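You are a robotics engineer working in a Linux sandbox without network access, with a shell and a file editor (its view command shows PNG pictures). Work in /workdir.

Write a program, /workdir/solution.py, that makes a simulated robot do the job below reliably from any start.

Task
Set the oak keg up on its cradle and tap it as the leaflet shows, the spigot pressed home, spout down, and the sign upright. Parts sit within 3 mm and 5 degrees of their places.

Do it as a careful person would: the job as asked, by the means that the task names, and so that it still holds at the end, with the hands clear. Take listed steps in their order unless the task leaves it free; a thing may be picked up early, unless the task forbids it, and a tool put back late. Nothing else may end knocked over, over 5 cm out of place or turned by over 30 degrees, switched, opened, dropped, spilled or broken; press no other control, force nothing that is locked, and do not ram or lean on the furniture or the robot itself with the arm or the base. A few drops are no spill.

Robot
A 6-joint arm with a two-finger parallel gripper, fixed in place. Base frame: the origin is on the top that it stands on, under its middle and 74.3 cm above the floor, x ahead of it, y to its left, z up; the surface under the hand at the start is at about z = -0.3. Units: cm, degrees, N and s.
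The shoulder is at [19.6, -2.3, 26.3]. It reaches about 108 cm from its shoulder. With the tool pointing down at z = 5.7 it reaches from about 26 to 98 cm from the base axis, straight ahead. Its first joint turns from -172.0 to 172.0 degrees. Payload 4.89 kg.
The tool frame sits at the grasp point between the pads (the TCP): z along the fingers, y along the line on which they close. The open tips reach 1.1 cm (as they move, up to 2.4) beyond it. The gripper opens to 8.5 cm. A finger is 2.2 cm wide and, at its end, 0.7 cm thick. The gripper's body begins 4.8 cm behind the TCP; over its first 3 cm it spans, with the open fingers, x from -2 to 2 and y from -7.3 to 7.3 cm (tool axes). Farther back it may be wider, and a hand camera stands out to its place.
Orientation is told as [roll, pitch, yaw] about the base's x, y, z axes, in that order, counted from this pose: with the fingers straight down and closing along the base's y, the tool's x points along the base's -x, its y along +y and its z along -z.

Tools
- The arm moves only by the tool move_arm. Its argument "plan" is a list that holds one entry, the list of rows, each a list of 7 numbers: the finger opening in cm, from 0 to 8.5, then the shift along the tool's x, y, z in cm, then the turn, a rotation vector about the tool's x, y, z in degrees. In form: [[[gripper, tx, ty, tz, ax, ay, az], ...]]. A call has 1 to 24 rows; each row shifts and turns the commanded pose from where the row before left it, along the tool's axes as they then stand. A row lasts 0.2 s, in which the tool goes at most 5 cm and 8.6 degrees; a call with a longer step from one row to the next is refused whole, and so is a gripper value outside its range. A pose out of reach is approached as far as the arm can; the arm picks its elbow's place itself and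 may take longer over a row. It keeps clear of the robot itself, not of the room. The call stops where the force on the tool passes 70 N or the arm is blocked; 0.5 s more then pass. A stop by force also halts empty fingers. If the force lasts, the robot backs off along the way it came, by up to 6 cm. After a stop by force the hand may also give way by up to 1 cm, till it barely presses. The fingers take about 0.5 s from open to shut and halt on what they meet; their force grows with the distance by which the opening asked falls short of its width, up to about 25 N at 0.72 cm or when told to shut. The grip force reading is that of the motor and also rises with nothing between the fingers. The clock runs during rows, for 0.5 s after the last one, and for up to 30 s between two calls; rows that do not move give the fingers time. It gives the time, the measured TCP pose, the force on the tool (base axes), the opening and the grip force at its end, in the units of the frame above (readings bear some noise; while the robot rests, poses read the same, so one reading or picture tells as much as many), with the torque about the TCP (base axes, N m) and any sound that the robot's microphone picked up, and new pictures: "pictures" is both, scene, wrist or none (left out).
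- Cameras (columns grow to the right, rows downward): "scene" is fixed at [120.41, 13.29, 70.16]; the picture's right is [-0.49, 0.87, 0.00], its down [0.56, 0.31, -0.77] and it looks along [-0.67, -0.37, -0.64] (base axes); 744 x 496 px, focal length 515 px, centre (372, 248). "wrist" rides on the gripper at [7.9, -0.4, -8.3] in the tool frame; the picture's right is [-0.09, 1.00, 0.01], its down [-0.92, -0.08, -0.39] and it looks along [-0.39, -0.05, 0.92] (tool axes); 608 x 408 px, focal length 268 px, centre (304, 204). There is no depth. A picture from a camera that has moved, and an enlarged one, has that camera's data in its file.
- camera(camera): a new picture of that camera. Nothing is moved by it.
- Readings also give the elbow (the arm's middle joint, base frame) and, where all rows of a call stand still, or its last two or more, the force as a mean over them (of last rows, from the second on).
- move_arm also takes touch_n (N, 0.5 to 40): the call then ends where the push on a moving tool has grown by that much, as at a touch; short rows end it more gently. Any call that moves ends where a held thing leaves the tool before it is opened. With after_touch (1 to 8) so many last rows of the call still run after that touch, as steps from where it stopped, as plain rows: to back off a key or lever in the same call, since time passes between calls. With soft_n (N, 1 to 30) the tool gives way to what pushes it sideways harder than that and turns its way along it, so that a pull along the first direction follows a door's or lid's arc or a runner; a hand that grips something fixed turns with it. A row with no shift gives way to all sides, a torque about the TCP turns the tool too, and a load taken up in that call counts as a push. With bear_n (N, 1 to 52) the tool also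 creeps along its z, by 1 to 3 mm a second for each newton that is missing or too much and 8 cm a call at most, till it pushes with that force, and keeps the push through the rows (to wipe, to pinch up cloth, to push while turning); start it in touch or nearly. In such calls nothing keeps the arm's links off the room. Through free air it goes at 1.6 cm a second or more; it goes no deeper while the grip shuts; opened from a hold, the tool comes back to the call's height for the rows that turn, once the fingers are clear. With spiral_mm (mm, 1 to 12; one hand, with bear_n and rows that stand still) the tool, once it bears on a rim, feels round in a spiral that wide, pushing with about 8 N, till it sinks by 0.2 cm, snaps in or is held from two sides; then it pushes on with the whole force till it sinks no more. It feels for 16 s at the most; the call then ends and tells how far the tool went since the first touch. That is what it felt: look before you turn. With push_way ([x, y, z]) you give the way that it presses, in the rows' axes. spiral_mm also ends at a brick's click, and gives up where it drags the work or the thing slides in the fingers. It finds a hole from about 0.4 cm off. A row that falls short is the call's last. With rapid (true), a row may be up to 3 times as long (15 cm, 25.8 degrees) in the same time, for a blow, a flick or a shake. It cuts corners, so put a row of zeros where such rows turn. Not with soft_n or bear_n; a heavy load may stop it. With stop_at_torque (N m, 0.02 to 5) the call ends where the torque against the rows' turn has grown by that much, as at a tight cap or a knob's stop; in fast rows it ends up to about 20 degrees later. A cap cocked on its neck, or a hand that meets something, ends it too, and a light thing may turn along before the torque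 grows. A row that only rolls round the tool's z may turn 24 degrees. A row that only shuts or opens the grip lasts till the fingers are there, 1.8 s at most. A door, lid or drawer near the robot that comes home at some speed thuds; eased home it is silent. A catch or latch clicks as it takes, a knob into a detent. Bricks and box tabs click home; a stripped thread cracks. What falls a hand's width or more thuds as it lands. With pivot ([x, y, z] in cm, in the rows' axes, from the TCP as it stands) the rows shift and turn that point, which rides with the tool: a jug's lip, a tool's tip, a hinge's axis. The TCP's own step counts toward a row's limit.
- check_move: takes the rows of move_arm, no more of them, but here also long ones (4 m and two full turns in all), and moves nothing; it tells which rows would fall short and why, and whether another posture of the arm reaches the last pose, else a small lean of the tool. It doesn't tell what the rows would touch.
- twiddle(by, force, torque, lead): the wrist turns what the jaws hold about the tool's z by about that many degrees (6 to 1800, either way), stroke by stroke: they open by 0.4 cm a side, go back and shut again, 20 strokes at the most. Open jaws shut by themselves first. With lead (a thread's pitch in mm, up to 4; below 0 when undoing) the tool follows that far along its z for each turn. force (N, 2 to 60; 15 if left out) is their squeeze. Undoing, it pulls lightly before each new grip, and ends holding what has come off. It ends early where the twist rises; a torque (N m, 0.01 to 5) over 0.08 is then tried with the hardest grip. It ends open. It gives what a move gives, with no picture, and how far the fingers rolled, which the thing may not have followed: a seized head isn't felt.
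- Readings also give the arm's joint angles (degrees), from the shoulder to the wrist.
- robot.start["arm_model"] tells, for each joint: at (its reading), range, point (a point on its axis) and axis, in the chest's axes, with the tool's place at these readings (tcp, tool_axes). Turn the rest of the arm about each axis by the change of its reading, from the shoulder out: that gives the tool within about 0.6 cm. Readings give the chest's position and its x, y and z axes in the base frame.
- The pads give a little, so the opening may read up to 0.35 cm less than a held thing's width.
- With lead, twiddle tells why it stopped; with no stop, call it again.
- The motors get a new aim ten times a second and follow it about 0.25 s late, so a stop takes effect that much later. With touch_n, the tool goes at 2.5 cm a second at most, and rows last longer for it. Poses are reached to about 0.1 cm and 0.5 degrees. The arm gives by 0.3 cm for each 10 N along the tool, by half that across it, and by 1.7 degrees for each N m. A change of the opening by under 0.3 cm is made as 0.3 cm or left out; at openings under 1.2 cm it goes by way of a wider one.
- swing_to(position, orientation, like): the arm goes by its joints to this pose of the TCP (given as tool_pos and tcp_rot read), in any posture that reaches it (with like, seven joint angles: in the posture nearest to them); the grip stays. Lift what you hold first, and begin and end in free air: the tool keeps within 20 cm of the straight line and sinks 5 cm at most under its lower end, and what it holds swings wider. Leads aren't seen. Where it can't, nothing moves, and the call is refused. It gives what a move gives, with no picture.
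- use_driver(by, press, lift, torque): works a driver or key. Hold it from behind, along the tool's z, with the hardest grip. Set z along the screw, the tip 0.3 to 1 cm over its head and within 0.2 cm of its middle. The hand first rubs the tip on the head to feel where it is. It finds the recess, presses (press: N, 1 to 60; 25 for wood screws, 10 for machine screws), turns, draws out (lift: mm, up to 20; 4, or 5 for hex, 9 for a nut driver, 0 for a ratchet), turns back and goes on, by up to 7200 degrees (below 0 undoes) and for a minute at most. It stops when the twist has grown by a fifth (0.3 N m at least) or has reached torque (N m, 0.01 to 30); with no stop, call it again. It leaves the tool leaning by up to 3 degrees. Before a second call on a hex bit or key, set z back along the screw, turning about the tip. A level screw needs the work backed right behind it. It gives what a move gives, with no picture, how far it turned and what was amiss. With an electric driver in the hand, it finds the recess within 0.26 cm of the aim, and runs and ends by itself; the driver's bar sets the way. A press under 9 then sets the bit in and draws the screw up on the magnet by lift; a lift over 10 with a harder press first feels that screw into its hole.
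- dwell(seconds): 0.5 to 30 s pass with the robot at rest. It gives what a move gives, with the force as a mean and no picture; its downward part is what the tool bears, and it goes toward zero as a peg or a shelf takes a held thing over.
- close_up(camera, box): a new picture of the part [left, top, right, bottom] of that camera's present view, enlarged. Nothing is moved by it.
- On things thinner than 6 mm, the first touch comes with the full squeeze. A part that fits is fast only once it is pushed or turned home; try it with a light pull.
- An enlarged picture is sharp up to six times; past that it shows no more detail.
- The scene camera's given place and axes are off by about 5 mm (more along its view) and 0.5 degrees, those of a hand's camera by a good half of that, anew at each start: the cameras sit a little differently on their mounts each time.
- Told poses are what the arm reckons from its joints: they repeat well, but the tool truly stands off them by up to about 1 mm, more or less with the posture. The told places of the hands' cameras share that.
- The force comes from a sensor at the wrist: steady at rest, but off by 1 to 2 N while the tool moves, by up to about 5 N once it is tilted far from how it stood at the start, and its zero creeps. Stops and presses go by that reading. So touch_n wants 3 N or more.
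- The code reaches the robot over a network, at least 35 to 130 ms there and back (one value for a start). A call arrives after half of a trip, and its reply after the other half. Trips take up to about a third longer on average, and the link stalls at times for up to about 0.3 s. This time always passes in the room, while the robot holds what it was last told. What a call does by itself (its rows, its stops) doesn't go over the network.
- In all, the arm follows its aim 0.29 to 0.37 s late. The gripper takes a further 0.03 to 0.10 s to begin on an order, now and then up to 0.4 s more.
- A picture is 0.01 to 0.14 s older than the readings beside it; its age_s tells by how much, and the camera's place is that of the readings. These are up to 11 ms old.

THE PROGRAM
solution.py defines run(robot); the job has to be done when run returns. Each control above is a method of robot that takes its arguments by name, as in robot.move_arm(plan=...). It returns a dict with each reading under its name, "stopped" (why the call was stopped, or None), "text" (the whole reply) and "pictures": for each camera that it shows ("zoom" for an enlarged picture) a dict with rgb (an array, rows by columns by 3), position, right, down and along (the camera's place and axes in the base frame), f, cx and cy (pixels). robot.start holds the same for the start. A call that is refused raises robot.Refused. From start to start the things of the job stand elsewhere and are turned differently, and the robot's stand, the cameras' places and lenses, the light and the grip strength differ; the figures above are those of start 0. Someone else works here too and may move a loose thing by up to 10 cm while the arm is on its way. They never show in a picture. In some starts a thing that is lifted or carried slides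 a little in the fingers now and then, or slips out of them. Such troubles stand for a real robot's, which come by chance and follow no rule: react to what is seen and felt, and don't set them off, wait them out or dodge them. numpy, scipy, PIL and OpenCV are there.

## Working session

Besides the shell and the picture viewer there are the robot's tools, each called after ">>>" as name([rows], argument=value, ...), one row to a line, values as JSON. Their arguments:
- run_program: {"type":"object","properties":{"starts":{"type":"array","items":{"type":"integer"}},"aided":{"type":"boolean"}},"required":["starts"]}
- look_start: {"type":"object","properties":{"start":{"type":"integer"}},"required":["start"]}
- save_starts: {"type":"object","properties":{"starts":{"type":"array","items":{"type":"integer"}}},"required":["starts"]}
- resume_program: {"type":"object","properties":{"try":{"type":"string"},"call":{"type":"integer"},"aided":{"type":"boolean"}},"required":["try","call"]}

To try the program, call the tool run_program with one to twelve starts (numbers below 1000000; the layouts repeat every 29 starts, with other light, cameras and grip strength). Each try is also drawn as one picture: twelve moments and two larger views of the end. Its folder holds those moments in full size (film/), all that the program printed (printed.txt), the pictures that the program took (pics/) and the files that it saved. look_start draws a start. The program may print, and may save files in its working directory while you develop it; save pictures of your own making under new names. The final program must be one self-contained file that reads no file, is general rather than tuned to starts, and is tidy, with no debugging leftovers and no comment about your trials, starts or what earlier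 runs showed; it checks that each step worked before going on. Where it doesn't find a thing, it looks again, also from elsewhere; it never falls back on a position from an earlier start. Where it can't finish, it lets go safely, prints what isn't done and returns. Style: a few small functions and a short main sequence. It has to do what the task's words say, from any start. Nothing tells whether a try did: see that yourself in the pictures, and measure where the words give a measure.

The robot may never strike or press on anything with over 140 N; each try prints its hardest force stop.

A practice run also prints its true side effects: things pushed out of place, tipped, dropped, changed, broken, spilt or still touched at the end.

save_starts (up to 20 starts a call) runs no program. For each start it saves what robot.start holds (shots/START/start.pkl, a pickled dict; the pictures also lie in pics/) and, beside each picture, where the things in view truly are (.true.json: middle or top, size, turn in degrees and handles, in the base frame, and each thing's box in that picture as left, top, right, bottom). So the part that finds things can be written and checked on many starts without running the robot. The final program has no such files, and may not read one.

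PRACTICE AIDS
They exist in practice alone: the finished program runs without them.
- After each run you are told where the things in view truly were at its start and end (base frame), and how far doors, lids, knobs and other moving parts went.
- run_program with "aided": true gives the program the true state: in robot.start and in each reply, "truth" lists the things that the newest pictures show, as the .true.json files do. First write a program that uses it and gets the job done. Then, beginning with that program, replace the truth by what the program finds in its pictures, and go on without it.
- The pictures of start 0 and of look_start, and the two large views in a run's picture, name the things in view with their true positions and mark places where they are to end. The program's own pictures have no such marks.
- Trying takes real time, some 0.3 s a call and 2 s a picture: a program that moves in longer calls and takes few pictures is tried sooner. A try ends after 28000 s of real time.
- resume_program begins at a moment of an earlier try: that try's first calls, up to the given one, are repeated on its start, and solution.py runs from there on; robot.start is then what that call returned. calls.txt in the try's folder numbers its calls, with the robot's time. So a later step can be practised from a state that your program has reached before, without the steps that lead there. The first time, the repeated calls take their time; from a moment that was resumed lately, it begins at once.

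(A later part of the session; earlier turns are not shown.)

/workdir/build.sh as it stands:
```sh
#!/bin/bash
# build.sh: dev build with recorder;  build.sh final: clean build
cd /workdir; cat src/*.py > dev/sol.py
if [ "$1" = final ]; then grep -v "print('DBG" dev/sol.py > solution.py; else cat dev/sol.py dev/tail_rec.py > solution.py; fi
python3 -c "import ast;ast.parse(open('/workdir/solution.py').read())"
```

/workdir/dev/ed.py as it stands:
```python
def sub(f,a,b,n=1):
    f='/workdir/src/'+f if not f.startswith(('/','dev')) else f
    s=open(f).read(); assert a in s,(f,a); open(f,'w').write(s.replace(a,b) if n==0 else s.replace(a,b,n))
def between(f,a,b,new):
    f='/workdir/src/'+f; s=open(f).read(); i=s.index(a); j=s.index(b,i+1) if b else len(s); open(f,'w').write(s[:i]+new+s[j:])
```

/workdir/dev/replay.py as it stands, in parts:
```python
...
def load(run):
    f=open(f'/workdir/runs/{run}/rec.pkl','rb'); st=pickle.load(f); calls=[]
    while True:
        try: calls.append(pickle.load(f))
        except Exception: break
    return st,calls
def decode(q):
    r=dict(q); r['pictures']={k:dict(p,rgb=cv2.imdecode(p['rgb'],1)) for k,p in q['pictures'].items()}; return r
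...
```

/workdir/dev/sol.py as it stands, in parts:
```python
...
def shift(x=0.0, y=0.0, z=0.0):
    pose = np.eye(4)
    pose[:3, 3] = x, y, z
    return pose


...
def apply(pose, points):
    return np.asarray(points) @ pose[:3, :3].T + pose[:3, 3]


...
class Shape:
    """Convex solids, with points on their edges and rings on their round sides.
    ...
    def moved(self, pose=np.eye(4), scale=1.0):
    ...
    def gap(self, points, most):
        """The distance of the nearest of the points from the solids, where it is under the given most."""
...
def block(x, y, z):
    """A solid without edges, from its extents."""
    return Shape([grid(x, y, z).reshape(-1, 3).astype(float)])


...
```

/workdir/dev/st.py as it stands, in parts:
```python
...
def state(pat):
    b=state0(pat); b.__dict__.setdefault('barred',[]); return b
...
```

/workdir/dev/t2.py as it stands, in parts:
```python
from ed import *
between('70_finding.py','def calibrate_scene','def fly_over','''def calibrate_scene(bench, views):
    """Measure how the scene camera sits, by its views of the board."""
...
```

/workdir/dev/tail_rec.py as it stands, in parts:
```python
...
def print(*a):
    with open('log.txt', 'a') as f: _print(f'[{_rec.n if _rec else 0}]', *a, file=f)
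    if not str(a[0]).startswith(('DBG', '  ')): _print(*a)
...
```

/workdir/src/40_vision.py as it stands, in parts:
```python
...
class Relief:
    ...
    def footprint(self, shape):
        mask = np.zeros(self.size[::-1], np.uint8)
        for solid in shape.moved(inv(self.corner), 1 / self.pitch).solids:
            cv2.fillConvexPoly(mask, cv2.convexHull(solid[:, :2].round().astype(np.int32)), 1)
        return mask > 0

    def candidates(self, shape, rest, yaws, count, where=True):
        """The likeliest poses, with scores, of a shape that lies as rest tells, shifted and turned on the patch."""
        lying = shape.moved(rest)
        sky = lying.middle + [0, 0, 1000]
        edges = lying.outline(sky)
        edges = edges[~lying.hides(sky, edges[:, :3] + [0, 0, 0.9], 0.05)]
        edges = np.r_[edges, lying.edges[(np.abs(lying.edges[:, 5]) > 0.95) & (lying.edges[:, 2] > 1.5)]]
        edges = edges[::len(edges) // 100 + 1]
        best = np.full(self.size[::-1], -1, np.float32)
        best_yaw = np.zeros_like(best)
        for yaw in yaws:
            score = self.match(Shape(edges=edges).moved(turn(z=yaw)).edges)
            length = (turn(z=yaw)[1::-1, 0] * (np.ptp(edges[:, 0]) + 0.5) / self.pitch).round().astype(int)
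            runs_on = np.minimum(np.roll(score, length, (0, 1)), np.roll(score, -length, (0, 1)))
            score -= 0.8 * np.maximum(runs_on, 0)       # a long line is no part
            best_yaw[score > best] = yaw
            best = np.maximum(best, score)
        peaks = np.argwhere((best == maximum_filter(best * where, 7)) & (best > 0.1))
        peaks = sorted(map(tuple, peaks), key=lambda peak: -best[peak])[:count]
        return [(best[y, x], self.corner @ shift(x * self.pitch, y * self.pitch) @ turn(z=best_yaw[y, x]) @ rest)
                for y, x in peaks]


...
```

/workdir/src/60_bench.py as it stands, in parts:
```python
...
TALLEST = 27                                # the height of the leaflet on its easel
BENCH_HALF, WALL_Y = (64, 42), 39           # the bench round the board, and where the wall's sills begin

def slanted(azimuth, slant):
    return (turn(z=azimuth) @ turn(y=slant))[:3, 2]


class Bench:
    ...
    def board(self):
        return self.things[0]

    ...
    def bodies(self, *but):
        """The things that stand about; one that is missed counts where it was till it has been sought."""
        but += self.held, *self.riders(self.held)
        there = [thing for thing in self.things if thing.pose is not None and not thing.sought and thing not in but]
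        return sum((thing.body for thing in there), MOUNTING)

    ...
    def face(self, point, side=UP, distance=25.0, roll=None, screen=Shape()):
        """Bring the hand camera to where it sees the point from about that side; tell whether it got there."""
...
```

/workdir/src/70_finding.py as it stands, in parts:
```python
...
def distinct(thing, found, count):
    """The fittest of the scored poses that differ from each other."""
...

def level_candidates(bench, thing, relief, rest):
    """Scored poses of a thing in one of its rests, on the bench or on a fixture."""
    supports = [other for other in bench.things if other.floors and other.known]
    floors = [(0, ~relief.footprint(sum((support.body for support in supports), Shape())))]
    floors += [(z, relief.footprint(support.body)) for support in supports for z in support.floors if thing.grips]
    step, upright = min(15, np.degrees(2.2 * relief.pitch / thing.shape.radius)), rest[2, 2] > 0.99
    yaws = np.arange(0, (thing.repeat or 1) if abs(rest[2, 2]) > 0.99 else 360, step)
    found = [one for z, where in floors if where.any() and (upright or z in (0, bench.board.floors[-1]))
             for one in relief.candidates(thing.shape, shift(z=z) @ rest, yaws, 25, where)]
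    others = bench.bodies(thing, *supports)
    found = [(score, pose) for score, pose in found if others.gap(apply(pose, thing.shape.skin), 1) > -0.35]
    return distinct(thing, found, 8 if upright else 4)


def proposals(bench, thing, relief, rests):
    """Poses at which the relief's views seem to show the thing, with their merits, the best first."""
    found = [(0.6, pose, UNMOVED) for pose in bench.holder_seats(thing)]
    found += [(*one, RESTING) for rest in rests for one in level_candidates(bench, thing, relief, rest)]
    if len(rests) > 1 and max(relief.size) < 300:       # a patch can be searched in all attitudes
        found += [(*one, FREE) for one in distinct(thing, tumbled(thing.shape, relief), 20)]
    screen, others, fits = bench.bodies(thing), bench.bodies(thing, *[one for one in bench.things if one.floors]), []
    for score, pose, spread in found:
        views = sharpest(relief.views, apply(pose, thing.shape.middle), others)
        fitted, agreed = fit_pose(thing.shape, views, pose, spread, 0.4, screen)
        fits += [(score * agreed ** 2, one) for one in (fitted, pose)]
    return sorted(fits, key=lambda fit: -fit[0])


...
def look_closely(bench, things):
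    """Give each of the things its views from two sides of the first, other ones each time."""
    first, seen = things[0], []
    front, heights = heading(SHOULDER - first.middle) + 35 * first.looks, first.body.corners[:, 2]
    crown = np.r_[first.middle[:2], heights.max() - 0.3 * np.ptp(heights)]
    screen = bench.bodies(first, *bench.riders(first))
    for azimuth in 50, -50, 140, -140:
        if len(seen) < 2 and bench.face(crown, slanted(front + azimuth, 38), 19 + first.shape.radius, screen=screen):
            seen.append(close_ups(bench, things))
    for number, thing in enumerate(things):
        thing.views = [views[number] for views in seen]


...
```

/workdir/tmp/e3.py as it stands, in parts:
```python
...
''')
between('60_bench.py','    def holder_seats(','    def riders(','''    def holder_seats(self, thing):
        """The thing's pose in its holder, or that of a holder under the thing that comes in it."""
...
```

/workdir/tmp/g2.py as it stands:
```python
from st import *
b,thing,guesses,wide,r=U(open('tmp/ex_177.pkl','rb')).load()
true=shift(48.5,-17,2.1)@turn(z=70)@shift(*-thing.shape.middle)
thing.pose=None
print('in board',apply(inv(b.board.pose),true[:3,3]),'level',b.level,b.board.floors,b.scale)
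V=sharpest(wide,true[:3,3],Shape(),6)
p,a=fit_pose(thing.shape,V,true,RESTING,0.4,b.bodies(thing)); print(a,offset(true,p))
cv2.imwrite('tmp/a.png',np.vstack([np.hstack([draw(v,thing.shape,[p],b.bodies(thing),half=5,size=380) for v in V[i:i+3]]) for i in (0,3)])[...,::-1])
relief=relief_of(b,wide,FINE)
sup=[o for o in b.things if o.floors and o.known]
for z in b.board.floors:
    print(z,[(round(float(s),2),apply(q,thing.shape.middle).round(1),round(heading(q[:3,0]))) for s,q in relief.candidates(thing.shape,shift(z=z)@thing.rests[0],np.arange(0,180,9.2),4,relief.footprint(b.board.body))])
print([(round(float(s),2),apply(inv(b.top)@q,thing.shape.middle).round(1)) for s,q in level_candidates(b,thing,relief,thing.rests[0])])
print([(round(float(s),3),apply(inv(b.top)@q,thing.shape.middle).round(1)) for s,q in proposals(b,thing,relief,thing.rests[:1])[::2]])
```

```bash
cd /workdir && cp -r src tmp/src_before_rim && cat dev/ed.py && cat > tmp/e9.py <<'E'
from ed import *
between('70_finding.py','def level_candidates','def proposals','''def level_candidates(bench, thing, relief, rest):
    """Scored poses of a thing in one of its rests: a few on each fixture, more on the bench, whose rim counts less."""
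    supports, upright = [other for other in bench.things if other.floors and other.known], rest[2, 2] > 0.99
    inside = relief.footprint(block(*[(RIM - half, half - RIM) for half in BENCH_HALF], (0, 1)).moved(bench.top))
    bare = ~relief.footprint(sum((support.body for support in supports), Shape()))
    floors = [(0, bare * np.where(inside, 1, 0.7), 8 if upright else 4)]
    floors += [(z, relief.footprint(support.body), 2) for support in supports for z in support.floors
               if thing.grips and (upright or z == bench.board.floors[-1])]
    step, others = min(15, np.degrees(2.2 * relief.pitch / thing.shape.radius)), bench.bodies(thing, *supports)
    yaws = np.arange(0, (thing.repeat or 1) if abs(rest[2, 2]) > 0.99 else 360, step)
    for z, weights, count in floors:
        found = relief.candidates(thing.shape, shift(z=z) @ rest, yaws, 25, weights) if weights.any() else []
        yield from distinct(thing, [one for one in found if others.gap(apply(one[1], thing.shape.skin), 1) > -0.35], count)


''')
sub('60_bench.py',"BENCH_HALF, WALL_Y = (64, 42), 39           # the bench round the board, and where the wall's sills begin",
"BENCH_HALF, RIM = (64, 42), 4.5             # the bench round the board, and the strip that shows its own edges\nWALL_Y = 39                                 # where the wall's sills begin")
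sub('40_vision.py','yaws, count, where=True):','yaws, count, weights=1):')
sub('40_vision.py','''        peaks = np.argwhere((best == maximum_filter(best * where, 7)) & (best > 0.1))''','''        best *= weights
        peaks = np.argwhere((best == maximum_filter(best, 7)) & (best > 0.1))''')
sub('70_finding.py','''        if len(seen) < 2 and bench.face(crown, slanted(front + azimuth, 38), 19 + first.shape.radius, screen=screen):
            seen.append''','''        there = len(seen) < 2 and bench.face(crown, slanted(front + azimuth, 38), 19 + first.shape.radius, screen=screen)
        if there and all(norm((bench.arm.tool @ bench.arm.lens - views[0].pose)[:3, 3]) > 3 for views in seen):
            seen.append''')
E
./P tmp/e9.py && ./build.sh && grep -n "def level_candidates" -A 18 src/70_finding.py | tail -5 && ./P tmp/g2.py | tail -2; cat src/50_arm.py
```

```text
def sub(f,a,b,n=1):
    f='/workdir/src/'+f if not f.startswith(('/','dev')) else f
    s=open(f).read(); assert a in s,(f,a); open(f,'w').write(s.replace(a,b) if n==0 else s.replace(a,b,n))
def between(f,a,b,new):
    f='/workdir/src/'+f; s=open(f).read(); i=s.index(a); j=s.index(b,i+1) if b else len(s); open(f,'w').write(s[:i]+new+s[j:])
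152-
153-def proposals(bench, thing, relief, rests):
154-    """Poses at which the relief's views seem to show the thing, with their merits, the best first."""
155-    found = [(0.6, pose, UNMOVED) for pose in bench.holder_seats(thing)]
156-    found += [(*one, RESTING) for rest in rests for one in level_candidates(bench, thing, relief, rest)]
[(0.42, array([40.2,  6.6,  1.9])), (0.38, array([37.6,  6.4,  1.9])), (0.38, array([62.4, -1.2,  1.9])), (0.37, array([-32.8,  12.8,   1.9])), (0.42, array([41. ,  6.6,  1.9])), (0.36, array([8.4, 9.8, 1.9])), (0.35, array([10. , 19. ,  1.9])), (0.35, array([-18.2,   1.4,   1.9])), (0.43, array([ 4.2, -4.2,  2.7])), (0.4, array([ -6.4, -12.2,   2.7])), (0.38, array([ 4.6, -4.4,  3.5])), (0.37, array([ -6.2, -12.2,   3.5])), (0.28, array([19.6, 10.8,  3. ])), (0.23, array([25.6, 10.2,  3. ])), (0.28, array([40.6,  8. ,  2.3])), (0.24, array([37.6,  8.2,  2.3]))]
[(0.139, array([ 4.3, -4.3,  2.7])), (0.063, array([ 4.5, -4.4,  3.4])), (0.043, array([41. ,  8.1,  2.3])), (0.034, array([37.4,  8.1,  2.3])), (0.023, array([-33.1,  12.8,   1.9])), (0.018, array([26. , 10.4,  2.8])), (0.016, array([62.4, -1.3,  1.9])), (0.015, array([41.1,  6.5,  1.9])), (0.014, array([10.1, 19.5,  2. ])), (0.014, array([40.3,  6.5,  1.9])), (0.013, array([8.4, 9.6, 2.2])), (0.011, array([-18.3,   1.5,   1.5])), (0.006, array([37.9,  6.3,  1.9])), (0.005, array([19.5, 10.9,  2.6])), (0.004, array([ -6.8, -12.3,   2.6])), (0.003, array([ -6.8, -12.3,   2.6]))]
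# ---------------------------------------------------------------- the robot

LONGEST_ROW = 4.99, 8.59        # the shift and the turn that one row may have


class Arm:
    """The robot's controls, in poses of the base frame."""

    def __init__(self, robot):
        self.robot, self.reading = robot, robot.start
        self.first = {name: View(picture, self.told_joints) for name, picture in robot.start['pictures'].items()}
        self.mounts = {name: np.eye(4) for name in self.first}          # how the cameras sit off their told poses
        self.zeros = np.zeros(4)                                        # and the joints off their told angles
        self.aim, self.opening, self.heard = self.tool, 8.5, ''
        self.lens = inv(self.tool) @ self.first['wrist'].told

    @property
    def told_joints(self):
        return np.delete(self.reading['joint angles'], 2)

    @property
    def drift(self):
        return drift(self.told_joints, self.zeros)

    @property
    def tool(self):
        roll, pitch, yaw = self.reading['tcp_rot']
        return shift(*self.reading['tool_pos']) @ turn(z=yaw) @ turn(y=pitch) @ turn(x=roll) @ DOWN @ self.drift

    @property
    def joints(self):
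        return joints_for(self.aim, 1 if self.told_joints[4] > 0 else -1)

    @property
    def width(self):
        return float(np.clip(self.reading['width'], 0, 8.5))

    @property
    def force(self):
        return np.array(self.reading.get('mean force', self.reading['wrist_force']))

    def follow(self, poses, **options):
        """Go through the poses; tell why the robot stopped, if it did."""
        for first in range(0, len(poses), 24):
            way = self.told_way(poses[first:first + 24])
            if len(straight(*way[:2], *LONGEST_ROW)) > 1:
                return 'it fell short of its way'
            self.reading = self.robot.move_arm(plan=self.plan(way), **options)
            self.heard += str(self.reading.get('heard', ''))
            way, tool = way @ self.drift, self.tool
            self.aim = way[-1]
            if self.reading['stopped']:
                passed = [pose for a, b in zip(way, way[1:]) for pose in [a] + straight(a, b, 0.04, 0.3)]
                self.aim = min(passed, key=lambda pose: norm((pose - tool) * [5, 5, 5, 1]))
            miss = offset(self.aim, tool)
            if 'bear_n' in options or norm(self.force) < 7 and (norm(miss[:3]) > 0.35 or norm(miss[3:]) > 1.5):
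                self.aim = tool
            elif norm(self.force) < 7 and norm((way[0] - way[-1])[:3, 3]) > 3:
                self.aim = self.aim @ nudge(0.3 * miss)
            if self.reading['stopped']:
                break
        return self.reading['stopped']

    def told_way(self, poses):
        """The way from the present aim through the poses, as the robot reckons them."""
        return np.array([self.aim, *poses]) @ inv(self.drift)

    def plan(self, way):
        return [[[float(self.opening), *offset(a, b).tolist()] for a, b in zip(way, way[1:])]]

    def slide_to(self, pose, step=3.0, **options):
        return self.follow(straight(self.aim, pose, step), **options)

    def settle_at(self, pose):
        """Come as near to a pose close by as the arm's smallest steps allow."""
        for _ in range(3):
            miss = (offset(self.tool, pose).reshape(2, 3) @ self.tool[:3, :3].T)
            miss *= np.abs(miss) > [[0.065], [0.3]]
            if miss.any():
                self.follow([self.aim @ nudge(0.7 * (miss @ self.tool[:3, :3]).ravel())])

    def feel(self, *steps):
        """Make small steps, rest, and tell the force."""
        poses = [shift(*way) @ self.aim for way in np.cumsum([np.zeros(3), *steps], axis=0)]
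        self.follow(poses[1:] + poses[-1:] * 6)
        return self.force

    def set_opening(self, opening):
        self.opening = float(np.clip(opening, 0, 8.5))
        self.follow([self.aim])

    def allows(self, poses):
        """Whether the robot would go through the poses without meeting itself."""
        way = self.told_way(poses[::-1][::len(poses) // 24 + 1][::-1])
        return 'would fall short' not in self.robot.check_move(plan=self.plan(way))

    def adjust(self, mount, zeros):
        """Take up a measurement of how the hand camera sits and of the joints' zeros."""
        told_aim = self.aim @ inv(self.drift)
        self.mounts['wrist'], self.zeros = mount, zeros
        self.aim = told_aim @ self.drift

    def eye(self, view, mount, zeros):
        """Where the hand camera stood for a view."""
        return view.told @ inv(self.lens) @ drift(view.joints, zeros) @ self.lens @ mount

    def view(self, picture, camera='wrist'):
        opening, mount = round(self.width, 1), self.mounts[camera]
        if camera == 'wrist':
            view = View(picture, self.told_joints, gripper_shape(opening).moved(self.tool))
            view.pose = self.eye(view, mount, self.zeros)
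        else:
            view = View(picture, self.told_joints, hand_shape(opening).moved(self.tool) + arm_shape(self.joints))
            view.pose = view.told @ mount
        return view

    def look(self, points=None, camera='wrist'):
        """A view, enlarged round the points where there are any."""
        if points is not None:
            whole = self.first[camera]
            pose = (self.tool @ self.lens if camera == 'wrist' else whole.told) @ self.mounts[camera]
            pixels = np.clip(whole.project(apply(whole.told @ inv(pose), points)), 0, whole.size)
            half = whole.size * np.clip(0.6 * ((np.ptp(pixels, axis=0) + 10) / whole.size).max(), 1 / 12, 1 / 2)
            middle = np.clip((pixels.min(0) + pixels.max(0)) / 2, half, whole.size - half)
            if half[0] < 0.45 * whole.size[0]:
                box = np.r_[middle - half, middle + half].round().astype(int).tolist()
                return self.view(self.robot.close_up(camera=camera, box=box)['pictures']['zoom'], camera)
        return self.view(self.robot.camera(camera=camera)['pictures'][camera], camera)
```

>>> run_program(starts=[5108,5110,5124,5127,5111,5112], aided=true)

```text
start 5108: the program ran to its end; ended at 965 s after 670 calls; force stops 0; side effects: none; picture: runs/075_start5108/film.png
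truly, at the start (base frame, cm): cradle rail middle [40.2, 2.6, 1.3], turned 84.0 degrees; cradle saddle middle [27.4, -29.1, 2.0], turned -179.0 degrees; cradle rail middle [32.7, -45.9, 1.3], turned -3.0 degrees; cradle saddle middle [31.6, -13.5, 2.0], turned -175.0 degrees; small oak keg middle [78.0, -16.6, 7.0], turned -173.0 degrees; spigot handle middle [48.5, -17.0, 2.1], turned 70.0 degrees; wooden bung middle [103.6, -20.1, 0.7], turned 76.0 degrees; vent peg middle [39.8, -21.7, 1.0], turned -76.0 degrees; copper drip dish middle [90.7, -27.7, 0.6], turned -51.0 degrees; chalk sign middle [16.2, -34.5, 2.4], turned -173.0 degrees; wooden spigot middle [38.2, -35.9, 2.4], turned -173.0 degrees
truly, at the end (base frame, cm): cradle rail middle [49.1, -21.3, 2.1], turned 97.0 degrees; cradle saddle middle [53.9, -25.0, 3.9], turned -173.0 degrees; cradle rail middle [57.5, -20.3, 2.1], turned -83.0 degrees; cradle saddle middle [52.8, -16.5, 3.9], turned -173.0 degrees; small oak keg middle [53.4, -20.8, 10.8], turned -173.0 degrees; spigot handle middle [52.1, -10.2, 8.7], turned 7.0 degrees; wooden bung middle [53.4, -20.9, 17.9], turned 153.0 degrees; vent peg middle [53.4, -20.9, 19.2], turned 145.0 degrees; copper drip dish middle [52.0, -10.2, 1.3], turned 7.0 degrees; chalk sign middle [45.4, -9.5, 2.8], turned 6.0 degrees; wooden spigot middle [52.3, -12.4, 6.5], turned -173.0 degrees
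The keg is set up and tapped.
real 866 s, robot 733 s, cpu 95

start 5110: the program ran to its end; ended at 1220 s after 776 calls; force stops 0; side effects: none; picture: runs/075_start5110/film.png
truly, at the start (base frame, cm): cradle rail middle [28.8, -29.6, 1.5], turned 176.0 degrees; cradle saddle middle [30.9, -35.0, 2.2], turned 5.0 degrees; cradle rail middle [25.7, -42.9, 1.5], turned 21.0 degrees; cradle saddle middle [31.1, -60.7, 2.2], turned -72.0 degrees; small oak keg middle [33.3, 9.9, 7.2], turned -89.0 degrees; spigot handle middle [44.3, -53.5, 2.0], turned -83.0 degrees; vent peg middle [49.8, -44.6, 1.2], turned 150.0 degrees; copper drip dish middle [25.0, 29.1, 0.7], turned -110.0 degrees; chalk sign middle [37.7, -21.1, 3.7], turned -175.0 degrees; wooden spigot middle [48.2, -31.7, 2.6], turned -89.0 degrees; keg leaflet middle [63.6, -11.8, 12.0], turned -95.0 degrees
truly, at the end (base frame, cm): cradle rail middle [34.6, -10.8, 2.2], turned -179.0 degrees; cradle saddle middle [39.0, -15.1, 4.1], turned -89.0 degrees; cradle rail middle [34.7, -19.4, 2.2], turned 1.0 degrees; cradle saddle middle [30.3, -15.2, 4.1], turned 91.0 degrees; small oak keg middle [34.8, -15.1, 11.0], turned -89.0 degrees; spigot handle middle [24.0, -15.4, 8.9], turned 91.0 degrees; wooden bung middle [34.8, -15.2, 18.2], turned 16.0 degrees; vent peg middle [34.8, -15.2, 19.6], turned 100.0 degrees; copper drip dish middle [24.1, -15.1, 1.5], turned -88.0 degrees; chalk sign middle [22.6, -21.8, 2.9], turned 91.0 degrees; wooden spigot middle [26.2, -15.2, 6.7], turned -89.0 degrees; keg leaflet middle [63.6, -11.8, 12.0], turned -95.0 degrees
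the sign has slipped out
The keg is set up and tapped.
real 1176 s, robot 937 s, cpu 187

start 5124: the program ran to its end; ended at 1025 s after 696 calls; force stops 0; side effects: none; picture: runs/075_start5124/film.png
truly, at the start (base frame, cm): cradle rail middle [63.0, -8.0, 1.4], turned 93.0 degrees; cradle saddle middle [39.9, -19.5, 2.1], turned 56.0 degrees; cradle rail middle [56.3, -16.0, 1.4], turned -79.0 degrees; cradle saddle middle [49.8, -49.5, 2.1], turned -39.0 degrees; small oak keg middle [102.1, -28.7, 7.5], turned 178.0 degrees; spigot handle middle [48.3, -28.6, 1.5], turned -83.0 degrees; wooden bung middle [77.8, -16.6, 1.5], turned 24.0 degrees; vent peg middle [89.8, -14.5, 1.1], turned 130.0 degrees; copper drip dish middle [99.6, -9.1, 0.6], turned 8.0 degrees; chalk sign middle [38.3, -36.7, 2.6], turned 178.0 degrees; wooden spigot middle [60.1, -41.7, 2.6], turned 178.0 degrees
truly, at the end (base frame, cm): cradle rail middle [72.6, -28.9, 2.2], turned 88.0 degrees; cradle saddle middle [77.3, -24.5, 4.1], turned -2.0 degrees; cradle rail middle [81.6, -29.2, 2.2], turned -92.0 degrees; cradle saddle middle [77.0, -33.6, 4.1], turned 178.0 degrees; small oak keg middle [77.2, -29.1, 11.4], turned 178.0 degrees; spigot handle middle [77.6, -17.9, 9.2], turned 178.0 degrees; wooden bung middle [77.2, -29.1, 19.0], turned -154.0 degrees; vent peg middle [77.3, -29.2, 20.4], turned -5.0 degrees; copper drip dish middle [77.5, -17.7, 1.4], turned -43.0 degrees; chalk sign middle [70.6, -16.0, 3.0], turned -2.0 degrees; wooden spigot middle [77.4, -20.1, 6.9], turned 178.0 degrees
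the fingers did not get the dish
The keg is set up and tapped.
real 962 s, robot 823 s, cpu 99

start 5127: the program ran to its end; ended at 1954 s after 1148 calls; force stops 0; side effects: none; picture: runs/075_start5127/film.png
truly, at the start (base frame, cm): cradle rail middle [41.9, -4.6, 1.1], turned -121.0 degrees; cradle saddle middle [19.0, -15.0, 1.8], turned -154.0 degrees; cradle rail middle [19.1, -26.9, 1.1], turned -13.0 degrees; cradle saddle middle [33.5, -17.9, 1.8], turned -85.0 degrees; small oak keg middle [79.4, -24.3, 6.8], turned -176.0 degrees; spigot handle middle [27.1, -45.5, 1.2], turned -135.0 degrees; wooden bung middle [70.6, -7.1, 0.5], turned -11.0 degrees; vent peg middle [51.0, -35.8, 2.3], turned -66.0 degrees; copper drip dish middle [94.8, -29.5, 0.4], turned -34.0 degrees; chalk sign middle [16.7, -38.7, 2.2], turned -176.0 degrees; wooden spigot middle [38.6, -41.4, 2.2], turned -176.0 degrees
truly, at the end (base frame, cm): cradle rail middle [58.7, -26.6, 1.8], turned -86.0 degrees; cradle saddle middle [54.2, -22.7, 3.6], turned 4.0 degrees; cradle rail middle [50.3, -27.2, 1.8], turned 94.0 degrees; cradle saddle middle [54.8, -31.2, 3.6], turned 4.0 degrees; small oak keg middle [54.5, -27.0, 10.4], turned -176.0 degrees; spigot handle middle [53.8, -16.5, 8.4], turned 4.0 degrees; wooden bung middle [54.6, -27.0, 17.5], turned -155.0 degrees; vent peg middle [54.6, -27.0, 18.8], turned -64.0 degrees; copper drip dish middle [53.8, -16.4, 1.1], turned -162.0 degrees; chalk sign middle [47.4, -15.4, 2.6], turned -176.0 degrees; wooden spigot middle [53.9, -18.6, 6.2], turned -176.0 degrees
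the rail has slipped out
there is no way to the rail
the rail has slid too far in the fingers
the rail has slipped out
the rail has slipped out
there is no way to put the rail there
the saddle is not where it was
the saddle does not sit in the hand as it should
the dish has slipped out
the bung has slipped out
the sign has slipped out
The keg is set up and tapped.
real 1710 s, robot 1261 s, cpu 391

start 5111: the program ran to its end; ended at 894 s after 607 calls; force stops 0; side effects: none; picture: runs/075_start5111/film.png
truly, at the start (base frame, cm): cradle rail middle [29.4, -33.0, 1.2], turned -10.0 degrees; cradle saddle middle [52.7, -13.6, 1.8], turned -161.0 degrees; cradle rail middle [32.2, -13.6, 1.2], turned -169.0 degrees; cradle saddle middle [20.1, -59.2, 1.8], turned 159.0 degrees; small oak keg middle [74.1, -36.0, 6.8], turned 175.0 degrees; spigot handle middle [26.1, -53.6, 1.2], turned 57.0 degrees; wooden bung middle [60.1, -47.6, 0.5], turned 97.0 degrees; vent peg middle [6.5, -35.7, 0.9], turned 52.0 degrees; copper drip dish middle [75.5, -17.3, 0.4], turned -75.0 degrees; chalk sign middle [10.0, -40.3, 2.2], turned 175.0 degrees; wooden spigot middle [31.1, -46.4, 2.2], turned 175.0 degrees; keg leaflet middle [52.9, -63.4, 12.2], turned 167.0 degrees
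truly, at the end (base frame, cm): cradle rail middle [45.0, -34.4, 1.9], turned -95.0 degrees; cradle saddle middle [49.6, -30.5, 3.7], turned 175.0 degrees; cradle rail middle [53.3, -35.1, 1.9], turned -95.0 degrees; cradle saddle middle [48.7, -39.0, 3.7], turned -5.0 degrees; small oak keg middle [49.1, -34.7, 10.5], turned 174.0 degrees; spigot handle middle [50.1, -24.3, 8.4], turned -6.0 degrees; wooden bung middle [49.2, -34.7, 17.5], turned -6.0 degrees; vent peg middle [49.2, -34.8, 18.8], turned 123.0 degrees; copper drip dish middle [50.2, -24.3, 1.2], turned 23.0 degrees; chalk sign middle [43.9, -22.2, 2.6], turned -5.0 degrees; wooden spigot middle [50.0, -26.4, 6.3], turned 174.0 degrees
The keg is set up and tapped.
real 849 s, robot 726 s, cpu 85

start 5112: the program ran to its end; ended at 1612 s after 928 calls; force stops 0; side effects: none; picture: runs/075_start5112/film.png
truly, at the start (base frame, cm): cradle rail middle [65.5, -40.8, 1.8], turned -115.0 degrees; cradle saddle middle [39.8, -29.4, 2.5], turned -71.0 degrees; cradle rail middle [19.5, -32.5, 1.8], turned 18.0 degrees; cradle saddle middle [29.4, -48.5, 2.5], turned 135.0 degrees; small oak keg middle [31.4, 16.8, 7.7], turned -84.0 degrees; spigot handle middle [53.9, -33.2, 1.8], turned -35.0 degrees; vent peg middle [46.8, -51.8, 1.5], turned -96.0 degrees; copper drip dish middle [45.1, 7.0, 1.0], turned 93.0 degrees; chalk sign middle [48.1, -45.3, 2.9], turned -84.0 degrees; wooden spigot middle [50.1, -23.1, 2.9], turned -84.0 degrees; keg leaflet middle [63.3, -4.5, 12.7], turned -78.0 degrees
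truly, at the end (base frame, cm): cradle rail middle [35.5, -12.4, 2.6], turned 6.0 degrees; cradle saddle middle [30.6, -8.5, 4.5], turned -84.0 degrees; cradle rail middle [34.6, -3.6, 2.6], turned 6.0 degrees; cradle saddle middle [39.5, -7.6, 4.5], turned -84.0 degrees; small oak keg middle [35.1, -8.0, 11.7], turned -84.0 degrees; spigot handle middle [24.0, -9.1, 9.5], turned -85.0 degrees; wooden bung middle [34.1, 56.4, 0.8], turned -109.0 degrees; vent peg middle [46.8, -51.8, 1.5], turned -96.0 degrees; copper drip dish middle [24.0, -9.1, 1.8], turned 46.0 degrees; chalk sign middle [48.1, -45.3, 2.9], turned -84.0 degrees; wooden spigot middle [26.3, -8.9, 7.2], turned -84.0 degrees; keg leaflet middle [63.3, -4.5, 12.7], turned -78.0 degrees
the dish has slipped out
the spigot has slid too far in the fingers
the spigot has slid too far in the fingers
the bung is not where it was
the bung has slipped out
the bung was not found
Not fitted: bung, peg, sign
real 1365 s, robot 933 s, cpu 370
```

```bash
cd /workdir && ./L 075_start5112 | tail -90; ls runs/075_start5112 runs/075_start5112/film
```

```text
[552] register [-0.04 0.01 0.03 0. 0. 0.05] 0.76
[552] also keg [0.05 -0.02 0.01 0.14 -0.09 -0.] 0.76
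[552] seen spigot [0.05 -0.02 -0.13 -0.01 0.05 0.02] 0.92
[552] inspected spigot [-0.01 -0.05 -0.05 -0.09 -0.04 -0.12]
[552] ==== handle [-7.62 39.11 49.2]
[557] before handle [-0.04 0.01 0.01 -0.25 -0.08 0.07] 0.91 lean 20 cost 78 0
[559] grip 3.35 3.35 [0.05 -1.41 0.02] None
[565] hold [0.01 -0.03 -0.09 0.46 -0.17 -0.18] 0.36 0.79 0.79
[571] hold [-0.02 -0.01 0.1 -0.12 -0.18 0.07] 0.79 0.8 0.8
[571] base [-0.02 0.04 0.06 -0.01 -0. 0.] 0.72
[572] over [-0.03 -0.06 2.32 -0.02 -0.39 -0.25] [-0.1 -1.8 0.7]
[573] base [-0.01 0.03 0.04 -0.01 0. 0.] 0.65
[576] over [0.06 0.03 1.93 0.28 0.08 -0.22] [-0.3 -1.9 0.6]
[577] step [-0.02 0.08 1.73] [0.1 -0.2 -0.3] 
[578] step [0.01 0.08 1.61] [-0.1 -1.2 3.3] JAM
[579] step [-0.08 -0.04 1.47] [0.4 -0. -0.1] 
[580] step [-0.08 -0.03 1.27] [0.3 -0.2 -0.1] 
[581] step [-0.08 -0.04 1.07] [0.5 -0.1 -0.3] 
[582] step [-0.08 -0.05 0.87] [0.3 -0.1 -0.3] 
[583] step [-0.08 -0.03 0.67] [0.2 -0.1 -0.3] 
[584] step [-0.09 -0.04 0.46] [0.3 -0.1 -0.2] 
[585] step [-0.1 -0.05 0.26] [0.2 -0.2 -0.3] 
[586] step [-0.08 -0.03 0.06] [0.1 -0.3 -0.1] 
[587] step [-0.06 -0.03 -0.02] [-0.2 -1.2 3.3] 
[595] register [0.02 0.04 0.02 0. 0. -0.04] 0.79
[601] register [-0.03 0.01 0.01 0. 0. 0.06] 0.58
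[601] also keg [0. 0.02 -0.01 0.01 0.06 -0.03] 0.78
[601] also spigot [0.01 0.02 0.01 0.24 0.09 0.03] 0.84
[601] seen handle [0.03 0.01 0.07 -0.03 -0.21 -0.73] 0.88
[601] inspected handle [-0.05 -0.02 0.08 0. -0.31 -0.94]
[601] ==== bung [-18.14 55.69 0.83]
[607] before bung [0. 0. -0. -0. 0. -0.] 0.01 lean 1 cost 15 0
[607] the bung is not where it was
[615] seen bung [0. -0. 0. -0. -0. 0.] 0.0
[637] found bung [4] 0.85 [5.02 30.24 1.2] 90.4
[637] ==== bung [-17.97 51.88 90.5]
[642] before bung [-0.07 -0. 0.05 0.39 -0.03 -0.05] 0.89 lean 60 cost 78 5
[644] grip 2.96 2.96 [0.61 -2.17 -0.64] None
[647] hold [0.09 0.03 -0.1 0.49 0.13 0.03] 0.59 0.7 0.78
[649] STOP stopped in row 23: the held thing left the tool; the commanded pose is now the measured one
[649] SOUND heard: thud
[649] the bung has slipped out
[649] seen bung [0. 0. 0. -0. -0. 0.] 0.0
[671] found bung [2] 0.14 [32.62 21.22 1.23] 81.2
[671] tumbled bung 0.5 [35.23 21.47 1.33] 71.1
[675] register [-0.01 -0. 0. 0. 0. 0.03] 0.61
[679] register [-0.01 0. 0.01 0. 0. 0.04] 0.55
[679] found bung [2] 0.11 [20.48 0.86 1.8] 157.8
[679] tumbled bung 0.15 [22.88 1.23 1.22] 100.2
[679] seen bung [0. 0. 0. -0. -0. 0.] 0.0
[721] seen bung [0. 0. 0. -0. -0. 0.] 0.0
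[721] ==== bung False
[721] seen bung [0. 0. 0. -0. -0. 0.] 0.0
[741] register [0.01 0.02 0. 0. 0. -0.01] 0.5
[745] register [0.02 0. -0. 0. 0. -0.] 0.32
[745] found bung [2] 0.12 [44.34 -5.17 7.78] 79.2
[745] tumbled bung 0.5 [41.46 -3.28 7.63] 97.9
[745] seen bung [0. 0. 0. -0. -0. 0.] 0.0
[787] found bung [2] 0 [47.78 -23.27 1.36] 0.2
[787] seen bung [0. 0. 0. -0. -0. 0.] 0.0
[808] register [0.01 -0.02 0. 0. 0. -0.02] 0.56
[813] register [0.03 0.01 0. 0. 0. 0.01] 0.45
[813] found bung [2] 0.28 [20.78 1.06 1.65] 5.3
[813] tumbled bung 0.3 [22.82 3.35 2.47] 81.2
[813] seen bung [0. 0. 0. -0. -0. 0.] 0.0
[853] found bung [2] 0 [47.72 -23.31 1.41] 0.8
[853] seen bung [0. 0. 0. -0. -0. 0.] 0.0
[869] found bung [2] -0.03 [42.92 2.83 1.24] 167.7
[869] seen bung [0. 0. 0. -0. -0. 0.] 0.0
[910] found bung [2] 0 [47.75 -23.22 1.44] 0.1
[917] found bung [4] 0.39 [34.51 56.12 0.78] 11.1
[917] tumbled bung 0.33 [31.99 54.22 1.38] 79.8
[922] register [-0.01 -0.02 0.01 0. 0. -0.04] 0.55
[926] register [-0.02 0. -0. 0. 0. 0.04] 0.36
[926] found bung [2] 0.26 [44.29 -16.39 1.83] 5.7
[926] tumbled bung 0.47 [42.75 -12.26 5.84] 87.9
[926] seen bung [0. 0. 0. -0. -0. 0.] 0.0
[926] the bung was not found
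[928] final keg [0.04 0.12 0.14] True
[928] final rail [-0.07 0.09 0.07] True
[928] final rail [-0.04 0.08 0.26] True
[928] final saddle [-0.14 0.14 0.25] True
[928] final saddle [-0.15 0.17 0.21] True
[928] final spigot [0.05 0.06 0.16] True
[928] final sign [-0.51 38.52 0.15] True
[928] final dish [-0.11 0.12 0.29] True
[928] final peg [-1.04 67.56 0.29] True
[928] final handle [0.08 0.1 0.99] True
[928] Not fitted: bung, peg, sign
[928] real 1365 s, robot 933 s, cpu 370
runs/075_start5112:
calls.txt
film
film.png
log.txt
pics
printed.txt
rec.pkl
solution.py
state_170_rail.pkl
state_204_rail.pkl
state_237_saddle.pkl
state_268_saddle.pkl
state_299_dish.pkl
state_343_dish.pkl
state_381_keg.pkl
state_412_spigot.pkl
state_455_spigot.pkl
state_499_spigot.pkl
state_552_handle.pkl
state_601_bung.pkl
state_637_bung.pkl
state_721_bung.pkl

runs/075_start5112/film:
00_0s.png
01_46s.png
02_89s.png
03_161s.png
04_262s.png
05_374s.png
06_577s.png
07_758s.png
08_936s.png
09_1155s.png
10_1355s.png
11_1612s.png
```

View /workdir/runs/075_start5112/film.png

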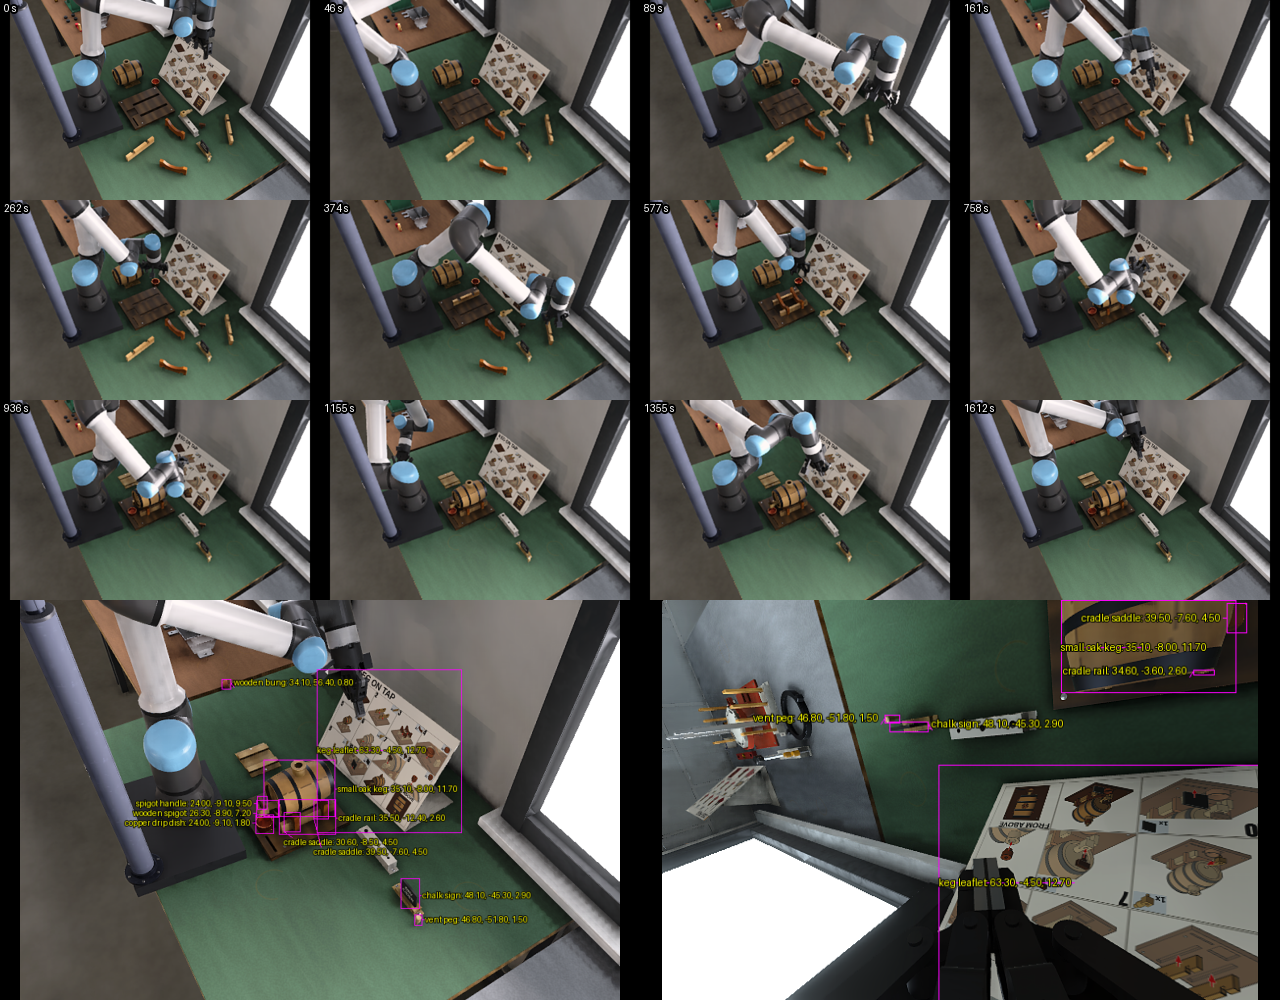

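```bash
cd /workdir && cat dev/replay.py dev/tail_rec.py | head -120; sed -n 905,920p runs/075_start5112/calls.txt | cut -c1-150; ls runs/075_start5112/pics | tail -20
```

```text
import pickle, cv2, sys, numpy as np
sys.path.insert(0,'/workdir/dev')
def load(run):
    f=open(f'/workdir/runs/{run}/rec.pkl','rb'); st=pickle.load(f); calls=[]
    while True:
        try: calls.append(pickle.load(f))
        except Exception: break
    return st,calls
def decode(q):
    r=dict(q); r['pictures']={k:dict(p,rgb=cv2.imdecode(p['rgb'],1)) for k,p in q['pictures'].items()}; return r
class End(Exception): pass
class Fake:
    class Refused(Exception): pass
    def __init__(s,run): s.start,s.calls=load(run); s.n=0
    def __getattr__(s,name):
        def call(**kw):
            if s.n>=len(s.calls): raise End()
            nm,k,q=s.calls[s.n]; s.n+=1
            if nm!=name: raise End(f'call {s.n}: {name} instead of {nm}')
            return decode(q)
        return call


# ---- dev recorder
import pickle as _pk, time as _tm, traceback as _tb, os as _os
_run = run
class _Rec:
    def __init__(s, robot):
        s._r = robot; s.start = robot.start; s.Refused = robot.Refused; s.n = 0
        if s.start['time_s'] > 0: s.start = dict(_pk.load(open('/workdir/shots/0/start.pkl', 'rb')), time_s=s.start['time_s'])
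        s.f = open('rec.pkl', 'wb'); _pk.dump(robot.start, s.f); s.busy = 0
    def __getattr__(s, name):
        def call(**kw):
            t = _tm.time(); r = getattr(s._r, name)(**kw); s.n += 1; s.busy += _tm.time() - t
            q = dict(r); q['pictures'] = {k: dict(p, rgb=cv2.imencode('.png', p['rgb'])[1]) for k, p in r.get('pictures', {}).items()}
            _pk.dump((name, kw, q), s.f)
            if r.get('stopped') and 'as much as was asked' not in r['stopped']: print(f'  STOP {r["stopped"]}')
            for k in r:
                if 'sound' in k or 'heard' in k: print(f'  SOUND {k}: {r[k]}')
            return r
        return call
_print = print
_rec = None
def print(*a):
    with open('log.txt', 'a') as f: _print(f'[{_rec.n if _rec else 0}]', *a, file=f)
    if not str(a[0]).startswith(('DBG', '  ')): _print(*a)
def run(robot):
    global _rec
    np.set_printoptions(precision=3, suppress=True, linewidth=200); cv2.setNumThreads(1)
    _rec = _Rec(robot); t = _tm.time()
    try: _run(_rec)
    except _Done: pass
    except Exception: print(_tb.format_exc(-3))
    print('real %.0f s, robot %.0f s, cpu %.0f' % (_tm.time() - t, _rec.busy, _tm.process_time())); _rec.f.close()

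# ---- dev: state dumps and resume
import json as _js
_cfg = _js.load(open('/workdir/dev/cfg.json'))
def _dump(bench, tag):
    a = bench.arm; r = a.robot; a.robot = None
    import sys; sys.modules.setdefault(Bench.__module__, type(sys)('m')).__dict__.update({k: globals()[k] for k in ('Bench', 'Arm', 'Thing', 'Shape', 'View', 'Grip', 'Place')})
    _pk.dump(bench, open(f'state_{_rec.n}_{tag}.pkl', 'wb')); a.robot = r
_survey, _advance = survey, advance
def survey(bench):
    if _rec.start['time_s'] > 0:
        import sys; sys.modules.setdefault(Bench.__module__, type(sys)('m')).__dict__.update({k: globals()[k] for k in ('Bench', 'Arm', 'Thing', 'Shape', 'View', 'Grip', 'Place')})
        if 'states' in _cfg: _cfg['state'] = min(_cfg['states'], key=lambda f: norm(_pk.load(open(f, 'rb')).arm.tool[:3, 3] - _rec._r.start['tool_pos']))
        bench.__dict__.update(_pk.load(open(_cfg['state'], 'rb')).__dict__); bench.arm.robot = _rec; bench.arm.heard = ''
        _rec.n = int(_cfg['state'].split('_')[-2])
        for t in bench.things:
            if t.name != 'leaflet': t.__dict__.update({k: v for k, v in Thing(t.name, bench.scale).__dict__.items() if k not in t.__dict__ or k in ('shape', 'grips', 'rests')})
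    else:
        _survey(bench)
class _Done(BaseException): pass
def advance(bench, part):
    for t in bench.things: t.views = []
    _dump(bench, part.name)
    if part.name == _cfg.get('stop') or _rec.n > _cfg.get('most', 900): raise _Done()
    print('DBG ====', part.name, part.known and np.round(part.place.miss(part), 2))
    _advance(bench, part)
if _cfg.get('patch'): exec(open(_cfg['patch']).read())
905 1558.2 s camera
906 1558.4 s close_up
907 1558.8 s check_move
908 1562.1 s move_arm
909 1562.3 s camera
910 1562.4 s close_up
911 1573.0 s check_move
912 1578.5 s move_arm
913 1580.0 s move_arm
914 1580.2 s close_up
915 1580.5 s check_move
916 1585.5 s move_arm
917 1585.7 s close_up
918 1588.7 s check_move
919 1594.2 s move_arm
920 1597.6 s move_arm
966_wrist.json
966_wrist.png
967_zoom.json
967_zoom.png
970_wrist.json
970_wrist.png
971_zoom.json
971_zoom.png
975_zoom.json
975_zoom.png
978_zoom.json
978_zoom.png
983_zoom.json
983_zoom.png
984_wrist.json
984_wrist.png
987_zoom.json
987_zoom.png
988_zoom.json
988_zoom.png
```

```bash
cd /workdir && cat > tmp/h.py <<'E'
from st import *
st,calls=load('075_start5112')
ims=[]
for n in (914,917):
    r=decode(calls[n-1][2]); p=list(r['pictures'].values())[0]; ims.append(cv2.resize(p['rgb'],(608,408))); print([t for t in r['truth'] if 'bung' in t['name']])
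cv2.imwrite('tmp/a.png',np.hstack(ims)[...,::-1])
for n in range(640,670):
    r=calls[n-1][2]; print(n,calls[n-1][0],r.get('time_s'),r.get('tool_pos'),r.get('tcp_rot'),[t.get('middle') for t in r.get('truth',[]) if 'bung' in t['name']])
b=state('075_start5112/state_721*'); print(b.level, apply(inv(b.top),np.array([34.1,56.4,0.8])))
E
./P tmp/h.py
```

```text
[{'name': 'wooden bung', 'centre': [34.1, 56.4, 0.8], 'size': [3.0, 3.0, 2.6], 'yaw': -109.0, 'tilt': 72, 'foot_top_z': [-1.3, 3.0]}]
[{'name': 'wooden bung', 'centre': [34.1, 56.4, 0.8], 'size': [3.0, 3.0, 2.6], 'yaw': -109.0, 'tilt': 72, 'foot_top_z': [-1.3, 3.0]}]
640 check_move None None None [None]
641 camera None None None [None]
642 close_up None None None [None]
643 move_arm 1151.0 [6.47, 32.41, 2.41] [0.2, 60.5, 58.8] [None]
644 move_arm 1152.1 [6.48, 32.41, 2.41] [0.2, 60.4, 58.8] [None]
645 move_arm 1153.8 [6.5, 32.43, 5.7] [0.2, 60.4, 58.8] [None]
646 close_up None None None [None]
647 close_up None None None [None]
648 check_move None None None [None]
649 move_arm 1160.5 [35.19, 14.27, 22.15] [-39.9, -6.5, -75.5] [None]
650 check_move None None None [None]
651 move_arm 1166.9 [32.89, 8.54, 29.1] [0.0, -0.1, -90.2] [None]
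652 camera None None None []
653 close_up None None None []
654 check_move None None None []
655 move_arm 1172.5 [27.88, 14.62, 26.92] [0.0, -0.2, -0.2] []
656 camera None None None []
657 close_up None None None []
658 check_move None None None []
659 move_arm 1177.9 [40.54, 9.57, 25.66] [17.9, 0.2, 89.8] []
660 camera None None None []
661 close_up None None None []
662 check_move None None None []
663 move_arm 1182.8 [36.4, 27.9, 23.34] [32.2, 16.7, 154.8] []
664 camera None None None []
665 close_up None None None []
666 check_move None None None []
667 move_arm 1193.0 [34.93, 21.73, 12.9] [9.3, -15.4, 148.8] []
668 close_up None None None []
669 check_move None None None []
-0.16335095204881522 [-64.12   5.58   0.96]
```

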